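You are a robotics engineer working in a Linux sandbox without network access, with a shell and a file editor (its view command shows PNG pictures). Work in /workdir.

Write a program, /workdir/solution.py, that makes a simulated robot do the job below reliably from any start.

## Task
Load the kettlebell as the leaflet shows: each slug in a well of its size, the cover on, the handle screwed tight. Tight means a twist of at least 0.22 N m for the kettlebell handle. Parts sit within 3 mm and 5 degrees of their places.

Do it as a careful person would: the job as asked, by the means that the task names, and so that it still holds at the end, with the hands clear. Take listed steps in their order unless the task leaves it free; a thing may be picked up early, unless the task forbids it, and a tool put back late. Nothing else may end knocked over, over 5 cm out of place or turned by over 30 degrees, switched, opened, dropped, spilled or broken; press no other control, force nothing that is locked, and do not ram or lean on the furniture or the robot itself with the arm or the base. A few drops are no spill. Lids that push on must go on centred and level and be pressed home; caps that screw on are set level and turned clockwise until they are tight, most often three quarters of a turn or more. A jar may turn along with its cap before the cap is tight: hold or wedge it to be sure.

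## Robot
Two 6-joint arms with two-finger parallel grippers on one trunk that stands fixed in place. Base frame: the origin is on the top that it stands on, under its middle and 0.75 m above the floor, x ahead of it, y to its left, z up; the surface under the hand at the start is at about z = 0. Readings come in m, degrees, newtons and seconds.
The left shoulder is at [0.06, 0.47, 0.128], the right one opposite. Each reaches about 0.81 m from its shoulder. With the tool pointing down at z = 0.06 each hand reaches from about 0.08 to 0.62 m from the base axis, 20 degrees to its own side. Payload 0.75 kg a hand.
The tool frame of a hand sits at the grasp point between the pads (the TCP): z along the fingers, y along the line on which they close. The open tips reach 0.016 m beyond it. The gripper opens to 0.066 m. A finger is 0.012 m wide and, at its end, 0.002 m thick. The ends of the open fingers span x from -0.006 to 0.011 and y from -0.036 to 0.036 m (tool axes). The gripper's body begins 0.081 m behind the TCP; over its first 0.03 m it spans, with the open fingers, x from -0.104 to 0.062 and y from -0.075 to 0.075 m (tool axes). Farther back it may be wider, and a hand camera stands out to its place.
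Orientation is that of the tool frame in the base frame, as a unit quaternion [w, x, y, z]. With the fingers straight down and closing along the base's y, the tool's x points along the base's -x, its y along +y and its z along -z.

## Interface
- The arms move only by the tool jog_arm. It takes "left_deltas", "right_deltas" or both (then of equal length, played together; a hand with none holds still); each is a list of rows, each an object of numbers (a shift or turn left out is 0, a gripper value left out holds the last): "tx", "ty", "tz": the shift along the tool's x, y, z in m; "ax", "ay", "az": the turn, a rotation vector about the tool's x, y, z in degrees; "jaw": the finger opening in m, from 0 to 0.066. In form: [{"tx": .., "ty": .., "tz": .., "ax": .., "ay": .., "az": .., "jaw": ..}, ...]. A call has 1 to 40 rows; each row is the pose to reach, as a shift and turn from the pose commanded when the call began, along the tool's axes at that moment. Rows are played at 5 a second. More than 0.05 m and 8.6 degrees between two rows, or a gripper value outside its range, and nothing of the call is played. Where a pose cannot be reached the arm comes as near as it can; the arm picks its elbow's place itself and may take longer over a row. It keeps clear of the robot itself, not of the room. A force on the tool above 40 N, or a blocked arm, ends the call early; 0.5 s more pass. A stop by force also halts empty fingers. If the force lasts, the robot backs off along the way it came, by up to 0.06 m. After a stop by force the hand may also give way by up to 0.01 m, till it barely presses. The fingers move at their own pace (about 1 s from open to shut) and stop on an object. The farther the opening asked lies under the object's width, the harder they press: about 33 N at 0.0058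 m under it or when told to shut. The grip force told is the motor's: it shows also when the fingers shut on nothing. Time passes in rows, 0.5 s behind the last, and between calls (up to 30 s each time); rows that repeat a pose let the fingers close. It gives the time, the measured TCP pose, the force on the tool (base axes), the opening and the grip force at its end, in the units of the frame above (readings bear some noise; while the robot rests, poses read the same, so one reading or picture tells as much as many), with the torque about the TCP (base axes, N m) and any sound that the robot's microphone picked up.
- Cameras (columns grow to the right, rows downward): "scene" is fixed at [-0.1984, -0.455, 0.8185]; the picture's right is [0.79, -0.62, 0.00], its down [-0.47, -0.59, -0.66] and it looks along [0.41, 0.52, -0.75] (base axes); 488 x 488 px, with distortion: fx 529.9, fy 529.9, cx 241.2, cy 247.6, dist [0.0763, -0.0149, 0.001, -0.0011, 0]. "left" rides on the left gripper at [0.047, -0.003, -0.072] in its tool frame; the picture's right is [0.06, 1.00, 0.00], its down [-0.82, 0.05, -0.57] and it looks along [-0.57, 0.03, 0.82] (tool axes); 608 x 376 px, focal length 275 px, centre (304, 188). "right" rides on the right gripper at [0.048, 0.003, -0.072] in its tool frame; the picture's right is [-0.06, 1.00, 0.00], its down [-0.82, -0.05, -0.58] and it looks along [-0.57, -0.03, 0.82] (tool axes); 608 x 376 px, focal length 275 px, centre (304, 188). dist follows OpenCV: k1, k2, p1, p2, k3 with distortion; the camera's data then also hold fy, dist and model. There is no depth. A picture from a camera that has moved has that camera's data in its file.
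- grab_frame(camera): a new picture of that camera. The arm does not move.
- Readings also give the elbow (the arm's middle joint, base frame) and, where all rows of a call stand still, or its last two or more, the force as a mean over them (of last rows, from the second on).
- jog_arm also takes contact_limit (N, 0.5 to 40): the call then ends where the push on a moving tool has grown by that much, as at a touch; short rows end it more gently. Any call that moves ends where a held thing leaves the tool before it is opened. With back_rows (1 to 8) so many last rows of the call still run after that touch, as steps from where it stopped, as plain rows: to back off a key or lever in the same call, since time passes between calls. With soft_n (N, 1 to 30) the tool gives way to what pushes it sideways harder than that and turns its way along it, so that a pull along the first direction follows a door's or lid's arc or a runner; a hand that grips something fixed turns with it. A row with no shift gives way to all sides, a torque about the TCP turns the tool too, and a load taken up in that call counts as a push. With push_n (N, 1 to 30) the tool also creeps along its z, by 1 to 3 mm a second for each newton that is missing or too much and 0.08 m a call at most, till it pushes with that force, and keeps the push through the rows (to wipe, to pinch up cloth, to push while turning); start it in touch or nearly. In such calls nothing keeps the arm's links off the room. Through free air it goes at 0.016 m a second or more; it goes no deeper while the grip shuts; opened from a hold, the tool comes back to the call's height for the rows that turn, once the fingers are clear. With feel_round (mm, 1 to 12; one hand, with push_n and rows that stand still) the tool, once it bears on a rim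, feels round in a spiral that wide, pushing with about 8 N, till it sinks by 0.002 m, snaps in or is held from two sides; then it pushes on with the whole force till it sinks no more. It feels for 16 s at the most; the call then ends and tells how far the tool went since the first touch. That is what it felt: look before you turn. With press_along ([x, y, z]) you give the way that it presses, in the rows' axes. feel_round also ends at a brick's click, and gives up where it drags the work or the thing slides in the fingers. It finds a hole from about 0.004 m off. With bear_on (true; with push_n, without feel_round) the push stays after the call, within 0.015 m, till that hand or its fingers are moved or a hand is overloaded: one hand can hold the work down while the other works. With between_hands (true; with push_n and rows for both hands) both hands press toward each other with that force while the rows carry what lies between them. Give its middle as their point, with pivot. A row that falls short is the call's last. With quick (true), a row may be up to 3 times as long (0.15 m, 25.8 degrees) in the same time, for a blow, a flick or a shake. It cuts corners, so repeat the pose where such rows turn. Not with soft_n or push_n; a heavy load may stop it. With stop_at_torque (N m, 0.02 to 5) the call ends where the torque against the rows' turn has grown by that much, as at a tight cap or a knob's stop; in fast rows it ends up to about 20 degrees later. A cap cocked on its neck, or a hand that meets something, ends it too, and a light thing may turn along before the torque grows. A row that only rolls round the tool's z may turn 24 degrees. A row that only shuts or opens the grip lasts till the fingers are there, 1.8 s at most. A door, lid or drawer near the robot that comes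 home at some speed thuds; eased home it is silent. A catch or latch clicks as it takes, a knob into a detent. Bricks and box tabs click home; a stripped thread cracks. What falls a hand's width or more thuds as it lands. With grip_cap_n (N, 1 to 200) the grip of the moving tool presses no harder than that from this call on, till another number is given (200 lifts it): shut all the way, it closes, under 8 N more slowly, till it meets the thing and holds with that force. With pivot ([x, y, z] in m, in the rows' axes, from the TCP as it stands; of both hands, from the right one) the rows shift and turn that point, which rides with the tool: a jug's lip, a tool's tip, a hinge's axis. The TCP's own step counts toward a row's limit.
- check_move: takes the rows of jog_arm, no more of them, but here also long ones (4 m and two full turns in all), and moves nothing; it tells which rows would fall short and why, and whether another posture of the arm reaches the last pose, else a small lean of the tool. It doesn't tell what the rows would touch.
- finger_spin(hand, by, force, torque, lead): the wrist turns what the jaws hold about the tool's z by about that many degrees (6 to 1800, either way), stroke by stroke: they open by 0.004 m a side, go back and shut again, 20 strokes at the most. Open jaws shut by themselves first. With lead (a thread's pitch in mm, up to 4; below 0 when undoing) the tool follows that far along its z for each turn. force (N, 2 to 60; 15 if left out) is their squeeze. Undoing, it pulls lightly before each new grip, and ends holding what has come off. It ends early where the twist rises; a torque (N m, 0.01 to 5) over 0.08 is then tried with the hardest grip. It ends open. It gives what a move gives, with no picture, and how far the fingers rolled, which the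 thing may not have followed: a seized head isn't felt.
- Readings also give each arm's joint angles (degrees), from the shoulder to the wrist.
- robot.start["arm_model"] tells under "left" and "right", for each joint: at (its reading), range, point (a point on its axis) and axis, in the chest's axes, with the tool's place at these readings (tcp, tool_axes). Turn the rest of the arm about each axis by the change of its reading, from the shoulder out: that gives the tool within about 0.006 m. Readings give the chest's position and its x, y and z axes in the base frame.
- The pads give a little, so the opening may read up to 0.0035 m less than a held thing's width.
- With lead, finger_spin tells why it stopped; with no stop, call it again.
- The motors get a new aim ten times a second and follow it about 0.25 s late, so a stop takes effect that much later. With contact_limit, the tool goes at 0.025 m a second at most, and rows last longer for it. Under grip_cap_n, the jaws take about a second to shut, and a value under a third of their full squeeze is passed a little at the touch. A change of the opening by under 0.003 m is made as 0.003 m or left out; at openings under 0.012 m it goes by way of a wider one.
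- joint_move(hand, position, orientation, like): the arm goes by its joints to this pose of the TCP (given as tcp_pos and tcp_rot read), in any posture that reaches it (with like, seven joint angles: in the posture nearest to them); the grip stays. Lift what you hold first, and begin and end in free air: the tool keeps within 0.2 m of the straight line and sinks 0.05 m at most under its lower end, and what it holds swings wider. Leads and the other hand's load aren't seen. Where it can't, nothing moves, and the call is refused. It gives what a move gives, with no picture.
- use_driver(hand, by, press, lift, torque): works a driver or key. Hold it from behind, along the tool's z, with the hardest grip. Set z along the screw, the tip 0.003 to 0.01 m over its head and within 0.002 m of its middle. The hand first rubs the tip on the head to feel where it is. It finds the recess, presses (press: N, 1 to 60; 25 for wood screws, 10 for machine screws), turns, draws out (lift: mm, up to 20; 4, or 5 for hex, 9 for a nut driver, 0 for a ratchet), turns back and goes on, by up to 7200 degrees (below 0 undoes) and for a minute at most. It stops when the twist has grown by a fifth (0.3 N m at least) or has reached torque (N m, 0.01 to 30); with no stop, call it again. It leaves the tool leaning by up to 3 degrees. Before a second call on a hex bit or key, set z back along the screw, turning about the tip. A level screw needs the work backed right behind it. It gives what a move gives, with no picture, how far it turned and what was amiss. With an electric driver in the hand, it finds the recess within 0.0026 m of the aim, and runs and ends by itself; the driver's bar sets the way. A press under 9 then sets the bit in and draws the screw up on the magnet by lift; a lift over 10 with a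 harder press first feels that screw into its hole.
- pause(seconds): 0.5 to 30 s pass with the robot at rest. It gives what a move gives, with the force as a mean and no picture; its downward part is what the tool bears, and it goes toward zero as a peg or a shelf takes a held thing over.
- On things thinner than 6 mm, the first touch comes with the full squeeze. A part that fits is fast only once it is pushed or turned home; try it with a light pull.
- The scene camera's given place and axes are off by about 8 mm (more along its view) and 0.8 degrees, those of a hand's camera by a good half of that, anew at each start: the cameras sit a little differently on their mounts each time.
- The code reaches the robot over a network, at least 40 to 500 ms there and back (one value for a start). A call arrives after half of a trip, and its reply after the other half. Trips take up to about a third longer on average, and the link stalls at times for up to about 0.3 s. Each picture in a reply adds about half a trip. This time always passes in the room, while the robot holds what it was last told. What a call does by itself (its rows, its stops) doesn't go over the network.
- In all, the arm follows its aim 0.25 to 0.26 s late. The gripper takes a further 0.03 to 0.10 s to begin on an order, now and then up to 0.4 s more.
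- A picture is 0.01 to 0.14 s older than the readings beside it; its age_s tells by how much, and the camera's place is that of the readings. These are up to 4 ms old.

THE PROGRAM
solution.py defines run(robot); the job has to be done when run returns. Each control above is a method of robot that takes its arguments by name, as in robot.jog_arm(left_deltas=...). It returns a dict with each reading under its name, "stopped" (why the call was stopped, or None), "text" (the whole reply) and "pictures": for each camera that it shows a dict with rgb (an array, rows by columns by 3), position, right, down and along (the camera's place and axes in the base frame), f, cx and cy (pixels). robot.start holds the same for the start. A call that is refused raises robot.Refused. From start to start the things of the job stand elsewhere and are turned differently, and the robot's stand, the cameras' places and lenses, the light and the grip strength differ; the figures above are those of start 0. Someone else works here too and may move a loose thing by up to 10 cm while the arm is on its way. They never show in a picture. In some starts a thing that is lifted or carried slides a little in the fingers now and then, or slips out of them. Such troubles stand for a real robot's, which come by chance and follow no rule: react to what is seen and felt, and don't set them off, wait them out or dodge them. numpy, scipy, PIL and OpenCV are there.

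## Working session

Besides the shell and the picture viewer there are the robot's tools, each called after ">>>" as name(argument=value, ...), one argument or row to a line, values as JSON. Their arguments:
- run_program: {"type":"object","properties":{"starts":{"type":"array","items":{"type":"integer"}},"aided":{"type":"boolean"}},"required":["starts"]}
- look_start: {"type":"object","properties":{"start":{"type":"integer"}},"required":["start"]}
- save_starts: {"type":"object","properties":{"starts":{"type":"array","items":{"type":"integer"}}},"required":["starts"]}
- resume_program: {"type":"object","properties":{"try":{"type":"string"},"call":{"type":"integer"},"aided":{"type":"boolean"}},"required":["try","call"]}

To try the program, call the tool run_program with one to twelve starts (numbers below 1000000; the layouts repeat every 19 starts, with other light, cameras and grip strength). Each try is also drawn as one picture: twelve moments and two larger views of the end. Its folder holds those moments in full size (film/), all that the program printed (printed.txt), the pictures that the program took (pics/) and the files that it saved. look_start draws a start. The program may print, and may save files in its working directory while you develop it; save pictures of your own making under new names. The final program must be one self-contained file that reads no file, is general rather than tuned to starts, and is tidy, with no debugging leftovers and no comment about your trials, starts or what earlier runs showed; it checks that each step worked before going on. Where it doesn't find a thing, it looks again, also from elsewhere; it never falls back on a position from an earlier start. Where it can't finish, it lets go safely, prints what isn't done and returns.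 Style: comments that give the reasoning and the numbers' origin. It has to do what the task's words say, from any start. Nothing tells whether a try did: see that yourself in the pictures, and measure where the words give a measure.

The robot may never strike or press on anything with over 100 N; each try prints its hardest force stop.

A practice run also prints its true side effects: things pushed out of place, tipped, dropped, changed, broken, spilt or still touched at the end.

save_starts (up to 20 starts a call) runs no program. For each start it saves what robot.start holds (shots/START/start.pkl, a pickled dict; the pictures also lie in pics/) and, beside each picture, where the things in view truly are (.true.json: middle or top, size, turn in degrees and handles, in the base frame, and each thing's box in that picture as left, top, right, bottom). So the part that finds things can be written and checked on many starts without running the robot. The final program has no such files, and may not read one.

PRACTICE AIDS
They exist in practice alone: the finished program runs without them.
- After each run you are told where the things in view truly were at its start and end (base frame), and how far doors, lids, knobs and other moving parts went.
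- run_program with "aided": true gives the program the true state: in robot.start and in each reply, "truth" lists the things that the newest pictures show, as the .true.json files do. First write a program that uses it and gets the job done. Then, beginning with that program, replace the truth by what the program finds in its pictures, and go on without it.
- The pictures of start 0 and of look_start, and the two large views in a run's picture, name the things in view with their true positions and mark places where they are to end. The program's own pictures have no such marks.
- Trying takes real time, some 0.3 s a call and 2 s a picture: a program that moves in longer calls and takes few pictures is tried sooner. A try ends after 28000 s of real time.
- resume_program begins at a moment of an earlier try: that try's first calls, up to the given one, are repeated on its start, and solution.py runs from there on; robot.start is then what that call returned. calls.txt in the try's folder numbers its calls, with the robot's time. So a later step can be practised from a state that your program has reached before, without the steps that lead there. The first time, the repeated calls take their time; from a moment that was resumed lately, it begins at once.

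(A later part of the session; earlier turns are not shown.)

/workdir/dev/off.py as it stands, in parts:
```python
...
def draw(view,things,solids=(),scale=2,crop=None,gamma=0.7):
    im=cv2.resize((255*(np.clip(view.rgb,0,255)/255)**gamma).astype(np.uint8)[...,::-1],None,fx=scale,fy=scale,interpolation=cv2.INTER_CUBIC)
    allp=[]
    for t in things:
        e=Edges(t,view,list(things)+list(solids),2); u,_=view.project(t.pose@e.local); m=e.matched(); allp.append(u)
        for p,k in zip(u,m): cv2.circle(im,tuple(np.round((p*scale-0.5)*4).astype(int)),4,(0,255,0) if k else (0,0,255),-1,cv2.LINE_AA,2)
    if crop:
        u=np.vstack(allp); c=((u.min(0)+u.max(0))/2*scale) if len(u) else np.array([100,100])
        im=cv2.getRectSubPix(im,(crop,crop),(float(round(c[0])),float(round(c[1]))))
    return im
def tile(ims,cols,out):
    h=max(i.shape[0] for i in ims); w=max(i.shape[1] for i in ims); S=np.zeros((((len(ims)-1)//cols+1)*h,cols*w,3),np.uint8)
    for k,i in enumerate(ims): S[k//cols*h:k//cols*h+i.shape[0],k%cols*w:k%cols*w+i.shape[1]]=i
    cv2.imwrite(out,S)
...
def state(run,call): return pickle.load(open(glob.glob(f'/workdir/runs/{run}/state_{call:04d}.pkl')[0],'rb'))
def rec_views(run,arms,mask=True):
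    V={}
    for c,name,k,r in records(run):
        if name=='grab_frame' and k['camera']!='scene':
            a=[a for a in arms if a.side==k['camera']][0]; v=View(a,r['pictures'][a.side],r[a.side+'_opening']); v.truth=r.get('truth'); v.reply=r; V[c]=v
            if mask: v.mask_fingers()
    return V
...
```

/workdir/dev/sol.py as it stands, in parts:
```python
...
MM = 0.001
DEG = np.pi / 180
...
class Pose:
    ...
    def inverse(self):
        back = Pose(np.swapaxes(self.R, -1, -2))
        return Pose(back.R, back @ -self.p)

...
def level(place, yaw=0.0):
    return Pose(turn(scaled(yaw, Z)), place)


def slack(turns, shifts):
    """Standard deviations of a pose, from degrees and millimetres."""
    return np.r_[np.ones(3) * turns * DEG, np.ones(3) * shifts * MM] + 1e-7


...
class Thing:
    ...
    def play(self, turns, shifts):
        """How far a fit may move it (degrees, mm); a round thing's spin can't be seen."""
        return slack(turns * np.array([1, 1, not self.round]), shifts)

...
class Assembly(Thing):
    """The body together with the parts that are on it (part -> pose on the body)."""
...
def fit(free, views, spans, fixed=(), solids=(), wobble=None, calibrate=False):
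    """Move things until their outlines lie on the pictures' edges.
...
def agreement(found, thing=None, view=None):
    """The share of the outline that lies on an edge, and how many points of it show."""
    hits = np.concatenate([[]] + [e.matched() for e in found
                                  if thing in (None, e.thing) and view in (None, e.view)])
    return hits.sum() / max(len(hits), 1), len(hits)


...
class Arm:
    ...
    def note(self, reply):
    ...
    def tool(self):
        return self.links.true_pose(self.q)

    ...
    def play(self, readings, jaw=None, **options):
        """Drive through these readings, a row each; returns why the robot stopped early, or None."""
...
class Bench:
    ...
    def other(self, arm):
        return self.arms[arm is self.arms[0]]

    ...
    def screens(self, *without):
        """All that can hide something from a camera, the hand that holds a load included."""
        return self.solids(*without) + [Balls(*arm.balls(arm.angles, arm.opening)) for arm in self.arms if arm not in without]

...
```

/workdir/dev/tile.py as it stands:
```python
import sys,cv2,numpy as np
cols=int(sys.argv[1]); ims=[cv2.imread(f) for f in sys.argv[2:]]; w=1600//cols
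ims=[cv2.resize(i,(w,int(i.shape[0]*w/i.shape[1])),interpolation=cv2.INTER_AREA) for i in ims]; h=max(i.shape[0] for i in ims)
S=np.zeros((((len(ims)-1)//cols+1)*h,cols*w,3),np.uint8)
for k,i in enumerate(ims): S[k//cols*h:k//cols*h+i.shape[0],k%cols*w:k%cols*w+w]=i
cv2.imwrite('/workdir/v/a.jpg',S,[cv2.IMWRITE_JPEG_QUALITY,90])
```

```bash
cd /workdir/runs/012_start20 && grep -v -e creep -e truth log.txt | cut -c1-170; python3 ../../dev/tile.py 2 d0191_wh0.jpg d0191_wh1.jpg
```

```text
34 survey [[cov [0.18 -0.25 0.013] 0 0.91] [han [0.39 -0.21 0.035] 96 0.73] [bra [0.32 0.033 0.045] 0 0.75] [bra [0.25 0.28 0.033] 1 0.45] [ste [0.37 0.049 0.045] 1 0.76]
34 plan steel slug [0.37 0.049 0.045] 0.14 left lean 10.00 [0.058 0 1.31] [56.8 32.4 71.9 -9.12 69.8 59.5]
34 plan steel slug [0.25 0.18 0.045] 0.22 left lean 20.0 [0.058 1 1.31] [51.4 -5.26 128.8 11.9 38.9 -31.8]
37 refit steel slug 0.62 65 [368.9 50.2 44.3] 0.50
43 shut 27.3 23.3 [-0.096 -0.037 -0.004 -0.42 -0.063 5.64]
44 lifted 27.3 [0.30 -0.90 -6.60] None
45 refit steel slug 0.82 44 [366.9 51.3 83.5] 3.67
45   grip change [-0.41 -0.067 0.88] [-0.38 1.70 0.071]
48 body 0.79 70 -0.17 [-0.16 1.15] [[0.14 -0.27 0.100 -1.38 -1.12 -0.98]]
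48 refit steel slug 0.91 43 [256.0 -2.06 138.8] 2.57
48   grip change [0.21 -1.42 -2.65] [0.073 -2.75 -0.001]
51 in [1.14 0.96 -12.1] [0.50 -0.20 0.10]
52 down [-0.020 -0.25 13.1] [-0.10 1.90 -1.70]
53 down [0.038 -0.35 7.97] [-3.30 5.40 18.2]
54 down [0.90 0.16 7.70] [-3.80 7.20 24.1]
54 home [0.90 0.16 7.70] [-3.80 7.20 24.1]
58 body 0.86 119 -0.91 [1.45 1.58] [[0.38 -0.31 0.20 -1.79 0.31 -0.90]]
58 seated [-0.36 -0.55 0.000 -0.23 -0.50 1.17]
58 plan steel slug [0.25 0.18 0.045] 0.22 left lean 20.0 [0.058 0 1.31] [51.4 -5.26 128.8 11.9 38.9 -31.8]
60 refit steel slug 0.79 63 [254.5 186.3 43.9] 1.50
68 shut 27.0 23.2 [0.027 0.048 0.23 0.40 -0.16 2.14]
69 lifted 26.7 [0.20 1.00 -7.40] None
70 refit steel slug 0.89 47 [252.4 189.9 91.2] 2.34
70   grip change [-1.78 -0.25 -2.96] [0.17 -0.63 -0.064]
73 body 0.73 113 0.25 [-0.19 -0.092] [[-0.12 -0.047 0.058 -0.041 0.48 -0.22]]
73 refit steel slug 0.85 47 [192.4 27.4 138.2] 0.50
73   grip change [0.66 0.11 -0.39] [-0.026 0.030 0.009]
80 in [-0.39 -0.42 -12.5] [1.30 -0.80 -0.90]
81 down [1.15 -0.74 14.3] [1.40 1.00 0.50]
82 down [2.16 -0.40 7.83] [-2.00 5.30 18.9]
83 down [2.38 -0.36 7.73] [-2.60 11.9 28.5]
83 home [2.38 -0.36 7.73] [-2.60 11.9 28.5]
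87 body 0.75 168 0.14 [-0.31 0.21] [[0.031 -0.060 0.078 0.069 0.20 0.84]]
87 seated [-2.04 -0.48 0.000 -0.027 0.11 1.18]
87 plan steel slug [0.32 0.29 0.013] 2.19 left lean 50.0 [0.046 6 3.67] [51.0 25.4 106.7 -26.7 81.7 149.6]
87 plan steel slug [0.28 0.17 0.046] 0.27 left lean 10.00 [0.058 0 4.97] [49.8 5.45 113.4 9.93 55.8 -60.4]
89 refit steel slug 0.47 60 [320.6 294.2 12.0] 90.6
94 shut 26.7 23.0 [-0.23 -0.29 0.19 0.92 1.49 2.32]
95 lifted 26.7 [0.50 -0.20 -7.50] None
96 refit steel slug 0.98 44 [318.1 297.1 57.3] 89.6
96   grip change [-2.14 1.43 0.80] [1.10 1.10 1.30]
98 refit steel slug 0.71 45 [281.4 170.2 94.8] 2.35
98   grip change [-2.33 -0.11 2.95] [0.086 -1.33 0.038]
102 put [-0.85 -0.80 -3.31] 0.13 [-0.60 0.80 3.40]
106 refit steel slug 0.91 64 [277.5 169.0 45.7] 0.83
106 plan steel slug [0.28 0.17 0.046] 0.27 left lean 10.00 [0.058 0 4.97] [49.4 5.85 113.0 10.7 56.3 -60.9]
108 refit steel slug 0.84 64 [279.7 167.9 46.0] 0.46
114 shut 27.5 22.8 [-0.20 0.37 -0.19 0.44 0.23 2.33]
115 lifted 27.5 [0.20 -0.60 -6.80] None
116 refit steel slug 0.94 47 [279.7 167.3 90.5] 2.03
116   grip change [-1.33 -0.28 0.89] [0.33 2.19 -0.049]
119 body 0.79 87 -0.41 [-0.087 -0.61] [[-0.14 -0.097 -0.013 -0.83 -0.25 0.35]]
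119 refit steel slug 0.91 47 [186.6 -17.0 134.3] 0.29
119   grip change [-0.74 -0.016 0.17] [-0.27 0.073 0.057]
125 in [0.95 -0.91 -7.48] [0.80 -2.20 -1.30]
126 down [0.70 -0.64 20.5] [0.30 -0.60 -0.50]
127 down [1.46 -0.66 3.54] [0.40 -0.40 13.4]
127 home [1.46 -0.66 3.54] [0.40 -0.40 13.4]
131 body 0.73 140 0.24 [0.45 -0.11] [[0.056 -0.16 0.011 -0.21 -0.15 -0.66]]
131 seated [-0.24 0.25 0.000 -0.29 0.11 -0.11]
131 plan brass slug [0.32 0.033 0.045] 0.16 left lean 10.00 [0.053 1 1.57] [55.8 30.8 74.7 9.51 70.6 -67.1]
131 plan brass slug [0.25 0.28 0.033] 0.32 left lean 10.00 [0.053 1 1.31] [40.1 -10.8 135.6 10.5 49.6 -56.3]
133 refit brass slug 0.86 65 [320.1 35.2 43.9] 0.29
138 shut 22.4 23.0 [0.15 -0.14 -0.26 -0.053 -0.71 2.41]
139 lifted 22.1 [0.70 -0.30 -5.00] None
140 refit brass slug 0.91 46 [317.0 35.8 81.1] 2.57
140   grip change [-2.30 -0.78 1.66] [-0.75 2.01 0.13]
143 body 0.72 109 -0.38 [0.14 0.32] [[-0.11 0.057 0.009 -0.40 -0.052 -1.30]]
143 refit brass slug 0.89 47 [237.2 35.4 137.7] 1.31
143   grip change [0.72 -0.14 -1.11] [-0.13 1.06 0.009]
146 in [0.19 -0.009 -11.0] [-0.50 0.000 0.50]
147 down [0.92 -0.60 15.8] [-0.10 -1.20 0.60]
148 down [1.36 -1.35 4.17] [-1.60 2.90 15.8]
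148 home [1.36 -1.35 4.17] [-1.60 2.90 15.8]
152 body 0.72 205 0.62 [0.11 0.36] [[0.007 -0.071 -0.017 -0.32 -0.27 -0.19]]
152 seated [-1.60 0.50 0.000 -0.14 0.64 1.91]
152 plan brass slug [0.25 0.28 0.033] 0.40 left lean 10.00 [0.053 0 1.31] [43.5 -12.6 137.4 4.42 46.1 -19.2]
154 refit brass slug 0.72 65 [248.8 275.6 33.5] 1.29
159 shut 21.9 23.1 [0.019 0.084 0.18 0.85 -0.50 0.29]
160 lifted 21.9 [1.70 0.000 -6.40] None
161 refit brass slug 0.89 45 [247.8 275.7 81.9] 2.03
161   grip change [-1.74 -0.80 0.68] [0.17 0.42 -0.029]
164 body 0.66 90 -0.018 [-0.19 -0.72] [[-0.002 -0.22 0.086 -0.98 0.096 -0.94]]
164 refit brass slug 0.76 45 [228.9 -33.9 137.6] 2.35
164   grip change [0.54 0.15 -3.33] [-0.20 -2.69 0.028]
169 in [0.34 -0.87 -13.9] [2.70 -6.40 -0.10]
170 down [1.09 -0.37 19.0] [1.10 -2.60 -0.40]
171 down [1.08 -0.51 4.01] [0.40 2.00 12.9]
171 home [1.08 -0.51 4.01] [0.40 2.00 12.9]
175 body 0.73 128 -0.17 [-0.23 -0.22] [[-0.043 -0.17 0.004 -0.99 -0.31 -1.13]]
175 seated [-2.90 -1.55 0.000 -0.34 0.14 2.67]
175 plan cover [0.18 -0.25 0.013] 0.27 right lean 0.000 [0.066 0 1.83] [62.0 -11.3 135.6 -0.048 55.6 -147.4]
178 refit cover 0.84 70 [178.3 -249.9 14.1] 0.84
182 shut 39.4 22.9 [-0.45 0.067 0.036 0.25 0.94 0.57]
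183 lifted 39.4 [0.70 0.20 -5.30] None
184 refit cover 0.62 53 [179.3 -249.9 61.9] 0.28
184   grip change [1.16 1.18 -0.11] [0.033 0.83 0.007]
186 look left az 60.0 el 20.0 0.20 -0.30 [34.3 31.9 90.0 67.0 93.1 -28.2]
188 look left az 150.0 el 20.0 0.20 0.050 [96.9 14.8 144.0 -143.1 75.9 -68.3]
191 body 0.34 229 0.41 [-1.70 -2.58] [[-0.10 -0.16 0.33 -1.82 -1.49 -1.50] [0.37 0.33 0.13 3.13 0.093 -2.20]]
```

View /workdir/v/a.jpg

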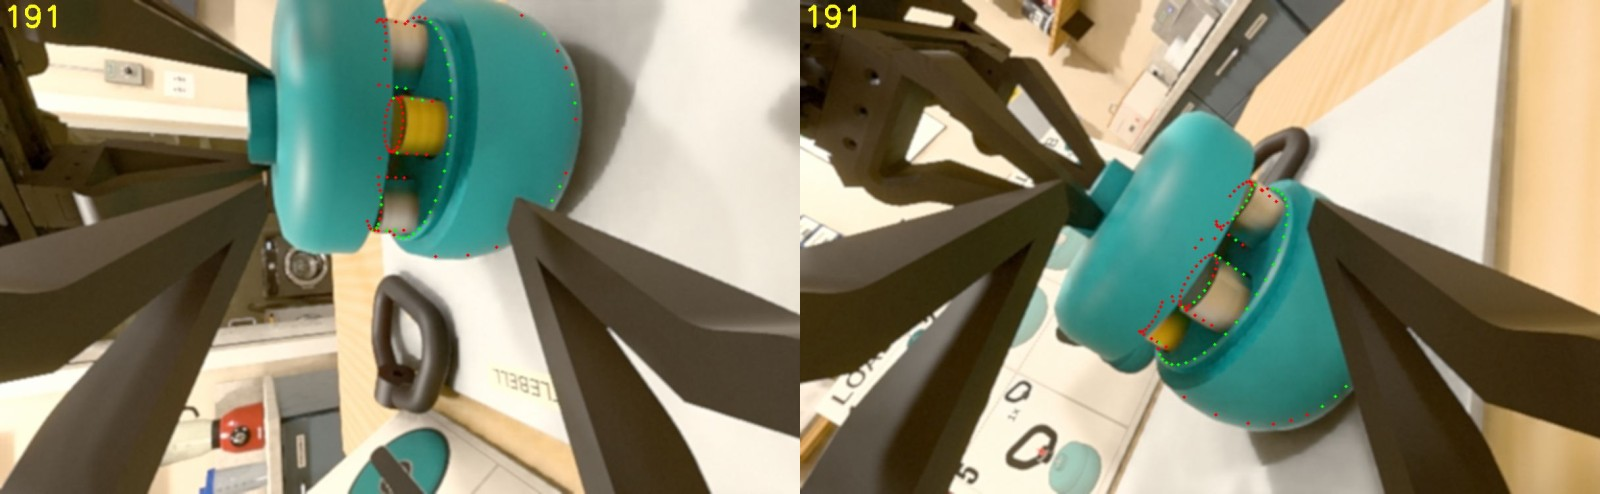

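```bash
cd /workdir; for r in 17 34; do sed -n '/plan cover/,/ fork /p' runs/012_start$r/log.txt | grep -v creep | cut -c1-190; done; grep -h -e " in \[" -e home -e shut runs/012_start{17,34}/log.txt | cut -c1-100
```

```text
147 plan cover [0.16 -0.18 0.012] 0.22 right lean 0.000 [0.066 0 1.57] [71.1 -1.57 125.1 0.39 56.3 146.3]
149 refit cover 0.94 72 [155.0 -180.8 14.5] 0.68
153 shut 38.8 33.0 [0.001 -0.30 -0.11 0.69 -1.32 -0.42]
154 lifted 38.8 [-1.10 0.70 -4.70] None
155 refit cover 0.67 54 [154.4 -180.7 60.2] 0.35
155   grip change [-0.044 -0.87 0.34] [-1.01 0.76 0.005]
157 look left az 120.0 el 20.0 0.20 0.35 [52.4 5.08 124.9 74.5 53.0 -29.8]
159 look left az 15.0 el 20.0 0.24 0.050 [40.6 47.5 40.8 38.3 96.2 -142.0]
161 body 0.50 371 0.27 [-0.48 0.92] [[0.19 -0.062 0.17 -1.17 1.08 1.07] [-0.025 0.15 0.049 -1.56 1.29 -0.57]]
161 refit cover 0.61 93 [252.0 -12.3 126.9] 0.34
161   grip change [1.48 1.48 0.74] [-0.24 -0.54 0.014]
161    truth [[body [246.0 -15.0 75.0] -94.0 0] [cover [247.0 -15.0 149.0] 32.0 0]]
165 in [-1.25 0.51 -12.7] [4.20 8.40 0.30]
166 down [-0.79 0.14 9.33] [4.20 7.80 0.20]
167 down [-1.52 0.39 2.60] [3.90 8.20 -0.80]
168 down [-0.43 -0.23 -0.38] [2.00 8.20 5.00]
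168 home [-0.43 -0.23 -0.38] [2.00 8.20 5.00]
172 body 0.59 93 -0.000 [0.28 0.13] [[-0.065 -0.051 -0.024 -0.51 0.77 -0.58]]
172 seated [-0.31 0.94 -0.000 0.55 -0.046 -0.052]
172    truth [[body [246.0 -15.0 75.0] -94.0 0] [cover [246.0 -16.0 103.0] 32.0 0]]
173 plan handle [0.35 -0.19 0.012] 0.74 right lean 13.4 [0.053 0 0.79] [42.4 4.46 106.2 4.96 56.5 -47.1]
175 refit handle 0.92 48 [351.2 -186.9 13.3] 0.36
180 shut 22.6 32.8 [0.10 0.028 -0.33 -0.10 0.074 0.023]
181 lifted 22.6 [0.20 0.40 -6.90] None
182 refit handle 0.80 20 [349.5 -187.4 57.0] 1.03
182   grip change [-0.80 -0.36 -1.30] [0.21 -1.16 0.085]
184 look left az 60.0 el 20.0 0.20 -0.30 [33.7 33.3 78.3 67.6 97.1 -18.8]
186 look left az 150.0 el 20.0 0.20 -0.30 [102.2 11.8 131.7 -109.2 72.0 -62.5]
189 body 0.55 199 0.000 [-0.51 -0.21] [[-0.14 -0.35 0.20 -1.06 -1.23 0.89] [-0.11 -0.037 -0.32 -0.99 -0.11 0.34]]
189 refit handle 0.46 120 [249.8 -8.00 155.2] 0.55
189   grip change [-4.62 -0.30 2.11] [0.54 -0.11 -0.090]
189    truth [[body [246.0 -15.0 75.0] -94.0 0] [handle [246.0 -11.0 216.0] -48.0 1]]
195 in [-1.72 -0.11 -5.69] [1.50 7.20 6.90]
196 home [0.15 2.07 8.00] [2.00 6.20 -0.30]
200 body 0.60 149 0.72 [-0.57 -1.27] [[-0.001 0.20 -0.18 -2.28 1.95 1.39]]
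200 seated [0.33 0.16 -0.24 -0.35 -0.61 0.42]
200    truth [[body [246.0 -15.0 75.0] -94.0 0] [handle [246.0 -15.0 194.0] -94.0 0]]
203 fork right 4.00
180 plan cover [0.18 -0.24 0.012] 0.24 right lean 0.000 [0.066 0 1.83] [61.6 -9.67 134.0 0.48 55.5 -148.6]
183 refit cover 0.88 68 [183.5 -241.7 12.5] 0.83
187 shut 38.5 32.9 [0.043 0.31 -0.002 0.42 -0.61 -0.55]
188 lifted 38.5 [0.000 0.40 -5.50] None
189 refit cover 0.67 49 [184.3 -242.2 62.1] 0.21
189   grip change [1.62 -0.26 -1.63] [-0.23 1.17 -0.002]
191 look left az 60.0 el 20.0 0.20 0.35 [48.0 35.3 76.8 40.5 108.1 -45.1]
193 look left az 120.0 el 20.0 0.20 0.35 [57.7 9.06 138.3 112.6 65.1 -45.0]
195 body 0.52 240 0.095 [-0.034 -0.57] [[-0.32 0.17 0.009 -0.47 -0.98 0.095] [0.15 0.18 -0.10 -0.42 -0.61 -0.56]]
195 refit cover 0.57 83 [194.8 -6.55 119.1] 0.92
195   grip change [-0.12 -2.36 0.78] [-0.46 -0.029 0.007]
195    truth [[body [192.0 -14.0 75.0] -95.0 0] [cover [190.0 -10.0 141.0] 178.0 1]]
200 in [-1.21 -0.016 -5.47] [0.20 2.60 0.70]
201 down [-0.43 -0.16 11.7] [1.20 0.50 1.00]
202 down [-0.057 0.44 1.58] [-0.10 2.30 5.90]
203 down [-0.32 0.96 0.67] [0.60 0.80 6.90]
203 home [-0.32 0.96 0.67] [0.60 0.80 6.90]
207 body 0.49 74 -0.000 [-0.16 0.17] [[0.034 0.14 -0.004 0.88 -0.25 0.44]]
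207 seated [-1.01 -0.51 0.000 -0.26 -0.032 0.48]
207    truth [[body [192.0 -14.0 75.0] -95.0 0] [cover [192.0 -14.0 103.0] 177.0 0]]
208 plan handle [0.30 -0.18 0.012] 0.64 right lean 12.0 [0.053 0 0.52] [46.5 0.57 110.8 9.04 59.6 -44.7]
210 refit handle 0.88 32 [297.4 -181.8 13.1] 1.05
215 shut 21.9 32.8 [0.074 0.047 -0.49 0.75 0.77 1.31]
216 lifted 21.8 [1.00 0.40 -7.20] None
217 refit handle 0.61 18 [293.5 -187.4 58.6] 1.52
217   grip change [2.76 1.20 -2.25] [-0.13 -0.65 0.031]
219 look left az 75.0 el 20.0 0.20 0.35 [47.3 21.3 91.2 48.1 98.6 -35.7]
221 look left az 15.0 el 20.0 0.20 -0.30 [45.3 36.7 56.6 51.4 103.3 -139.4]
223 body 0.59 158 -0.000 [0.67 -0.46] [[0.088 -0.083 -0.042 -0.17 -0.23 0.078] [0.19 0.16 -0.15 -1.34 -0.19 2.04]]
223 refit handle 0.42 143 [196.4 0.12 155.8] 3.08
223   grip change [-7.93 -4.27 3.70] [2.86 0.53 -0.58]
223    truth [[body [192.0 -14.0 75.0] -95.0 0] [handle [189.0 -4.00 216.0] -65.0 2]]
230 in [-1.01 1.39 -6.06] [-3.40 3.10 5.30]
231 home [0.70 4.58 6.47] [-0.70 1.70 -1.40]
235 body 0.60 149 0.42 [-0.82 -0.44] [[-0.081 -0.018 -0.14 -0.26 -0.68 1.45]]
235 seated [-0.61 -0.28 -0.10 0.18 -0.31 -0.10]
235    truth [[body [192.0 -14.0 75.0] -95.0 0] [handle [192.0 -14.0 194.0] -110.0 0]]
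237 fork right 2.00
42 shut 27.3 32.6 [0.12 0.048 0.13 -0.42 -0.87 1.69]
51 in [-0.075 0.11 -11.0] [0.70 1.50 -0.80]
53 home [0.48 -0.063 5.07] [-2.40 -3.80 14.8]
66 shut 26.9 33.5 [-0.013 -0.34 -0.23 -1.57 -0.63 0.64]
77 in [-0.14 1.42 -13.2] [-0.30 -1.50 -0.70]
79 home [0.89 1.54 1.73] [-0.80 -0.40 14.1]
90 shut 26.6 33.1 [-0.33 0.043 0.23 -0.83 -0.075 -0.25]
98 in [-0.93 -0.73 -12.9] [1.40 -3.70 -0.80]
100 home [-0.34 -0.012 4.64] [2.60 -0.90 14.7]
111 shut 21.9 33.3 [0.027 -0.036 0.046 0.55 -0.57 0.81]
119 in [0.48 0.13 -9.75] [2.50 -4.70 -1.00]
121 home [2.01 -0.62 2.09] [-1.10 -2.40 3.50]
133 shut 22.2 33.5 [0.21 -0.15 0.13 -0.29 -0.63 2.65]
141 in [1.06 0.056 -12.7] [0.80 1.90 0.30]
143 home [0.19 0.009 4.56] [0.30 -1.20 12.8]
153 shut 38.8 33.0 [0.001 -0.30 -0.11 0.69 -1.32 -0.42]
165 in [-1.25 0.51 -12.7] [4.20 8.40 0.30]
168 home [-0.43 -0.23 -0.38] [2.00 8.20 5.00]
180 shut 22.6 32.8 [0.10 0.028 -0.33 -0.10 0.074 0.023]
195 in [-1.72 -0.11 -5.69] [1.50 7.20 6.90]
196 home [0.15 2.07 8.00] [2.00 6.20 -0.30]
42 shut 27.3 32.9 [-0.31 0.26 -0.31 0.71 0.65 0.33]
49 in [-0.47 0.30 -13.0] [0.30 -1.50 -0.20]
51 home [0.069 0.004 3.22] [-2.40 3.90 15.5]
62 shut 27.1 32.6 [-0.33 0.20 0.024 -0.15 0.12 0.77]
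70 in [-0.42 -0.48 -13.3] [1.70 -6.20 -0.20]
72 home [-0.56 0.29 3.23] [-0.60 2.40 12.4]
83 shut 26.7 33.3 [-0.035 0.26 0.058 0.67 -0.096 0.94]
93 in [0.57 0.29 -12.5] [0.30 -0.80 0.000]
95 home [-0.53 0.017 3.76] [-1.10 1.20 7.20]
107 shut 22.0 32.8 [0.28 -0.28 0.23 -0.69 -0.20 3.15]
126 shut 22.2 33.0 [0.12 -0.19 0.041 -0.25 -0.61 0.25]
133 in [-0.19 -0.63 -8.25] [3.40 -7.40 0.30]
135 home [2.24 -0.006 1.25] [1.10 -2.60 7.50]
146 shut 21.7 33.0 [0.20 0.51 0.48 0.079 -2.27 0.89]
166 shut 22.2 33.3 [-0.14 0.089 0.067 1.43 -0.16 1.74]
174 in [-0.66 0.69 -15.4] [0.80 -5.90 -0.10]
176 home [-0.013 0.77 4.52] [-0.30 0.50 11.5]
187 shut 38.5 32.9 [0.043 0.31 -0.002 0.42 -0.61 -0.55]
200 in [-1.21 -0.016 -5.47] [0.20 2.60 0.70]
203 home [-0.32 0.96 0.67] [0.60 0.80 6.90]
215 shut 21.9 32.8 [0.074 0.047 -0.49 0.75 0.77 1.31]
230 in [-1.01 1.39 -6.06] [-3.40 3.10 5.30]
231 home [0.70 4.58 6.47] [-0.70 1.70 -1.40]
```

```bash
cd /workdir/dev; cat > t8.py <<'EOF'
from off import *
def setup(run,st,c,name):
    J=state(run,st); V=rec_views(run,J.arms); ks=[k for k in V if k<=c][-2:]; vs=[V[k] for k in ks]; a=J.other(vs[0].arm)
    for b in J.arms: b.note(vs[-1].reply)
    part=[t for t in J.loose if t.name==name][0]; T={t['name'].split()[1]:t for t in vs[-1].truth}
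    rel=np.array(T[name]['centre'])-T['body']['centre']; part.pose=level(np.r_[J.body.pose.p[:2]+rel[:2],T[name]['centre'][2]-{'cover':.0225,'handle':.062}[name]],T[name]['yaw']*DEG)
    a.load=part; a.grip=a.tool.inverse()@part.pose
    return J,vs,a,part,rel
CASES=[('012_start20',175,191,'cover'),('012_start17',147,161,'cover'),('012_start34',180,195,'cover'),('012_start17',173,189,'handle'),('012_start34',208,223,'handle')]
if __name__=='__main__':
  ims=[]
  for case in CASES:
    J,vs,a,part,rel=setup(*case); whole=Assembly(J.body,J.fitted); S=J.screens(J.body,*J.fitted,vs[0].arm,part)
    f=fit({part:part.play(3,3)},vs,(10,8,6,4,3,2,2),fixed=[whole],solids=S,wobble=slack(0.7,3))
    print(case,[np.round(agreement(f,t,v),2) for t in (whole,part) for v in vs],[v.wobble/U for v in vs],(part.pose.p-J.body.pose.p)[:2]/MM,rel[:2]/MM)
    ims+=[draw(v,[whole,part],S,scale=1.7,crop=530) for v in vs]
  tile([ims[k] for k in (0,1,2,6,8,9)],3,'/workdir/v/a.png')
EOF
sed -i 's/astype(int)),4,(0,255,0) if k/astype(int)),7,(0,255,0) if k/' off.py; OMP_NUM_THREADS=1 python3 t8.py
```

```text
('012_start20', 175, 191, 'cover') [array([ 0.46, 96.  ]), array([ 0.64, 90.  ]), array([ 0.58, 59.  ]), array([ 0.38, 65.  ])] [array([ 0.96,  0.16,  0.58, -2.7 ,  1.56, -0.31]), array([ 0.46, -0.67, -0.27, -1.67, -2.24,  2.82])] [-1.48  3.46] [-2.  2.]
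('012_start17', 147, 161, 'cover') [array([  0.63, 183.  ]), array([  0.57, 179.  ]), array([ 0.72, 25.  ]), array([ 0.64, 55.  ])] [array([-0.5 ,  0.49, -0.2 , -3.02, -0.45,  0.94]), array([ 0.56,  0.46, -0.21, -1.6 ,  2.98, -0.63])] [1.74 0.03] [1. 0.]
('012_start34', 180, 195, 'cover') [array([  0.54, 114.  ]), array([  0.58, 108.  ]), array([ 0.75, 44.  ]), array([ 0.67, 48.  ])] [array([-0.77,  0.46, -0.63, -0.23, -2.02, -0.06]), array([-0.24, -0.21,  0.18,  1.53, -0.62, -2.02])] [-2.09  2.58] [-2.  4.]
('012_start17', 173, 189, 'handle') [array([  0.64, 100.  ]), array([ 0.57, 99.  ]), array([ 0.46, 67.  ]), array([ 0.57, 53.  ])] [array([-0.49, -0.1 ,  0.  , -2.06, -2.02,  0.91]), array([-0.16, -0.76, -0.03, -0.25, -0.5 ,  2.45])] [-0.49  4.9 ] [0. 4.]
('012_start34', 208, 223, 'handle') [array([ 0.65, 81.  ]), array([ 0.6, 75. ]), array([ 0.4, 53. ]), array([ 0.54, 89.  ])] [array([-0.63,  0.37, -0.35, -0.37, -2.19,  0.17]), array([ 0.48,  0.14, -0.31, -1.91,  0.  ,  2.78])] [-1.2  10.08] [-3. 10.]
```

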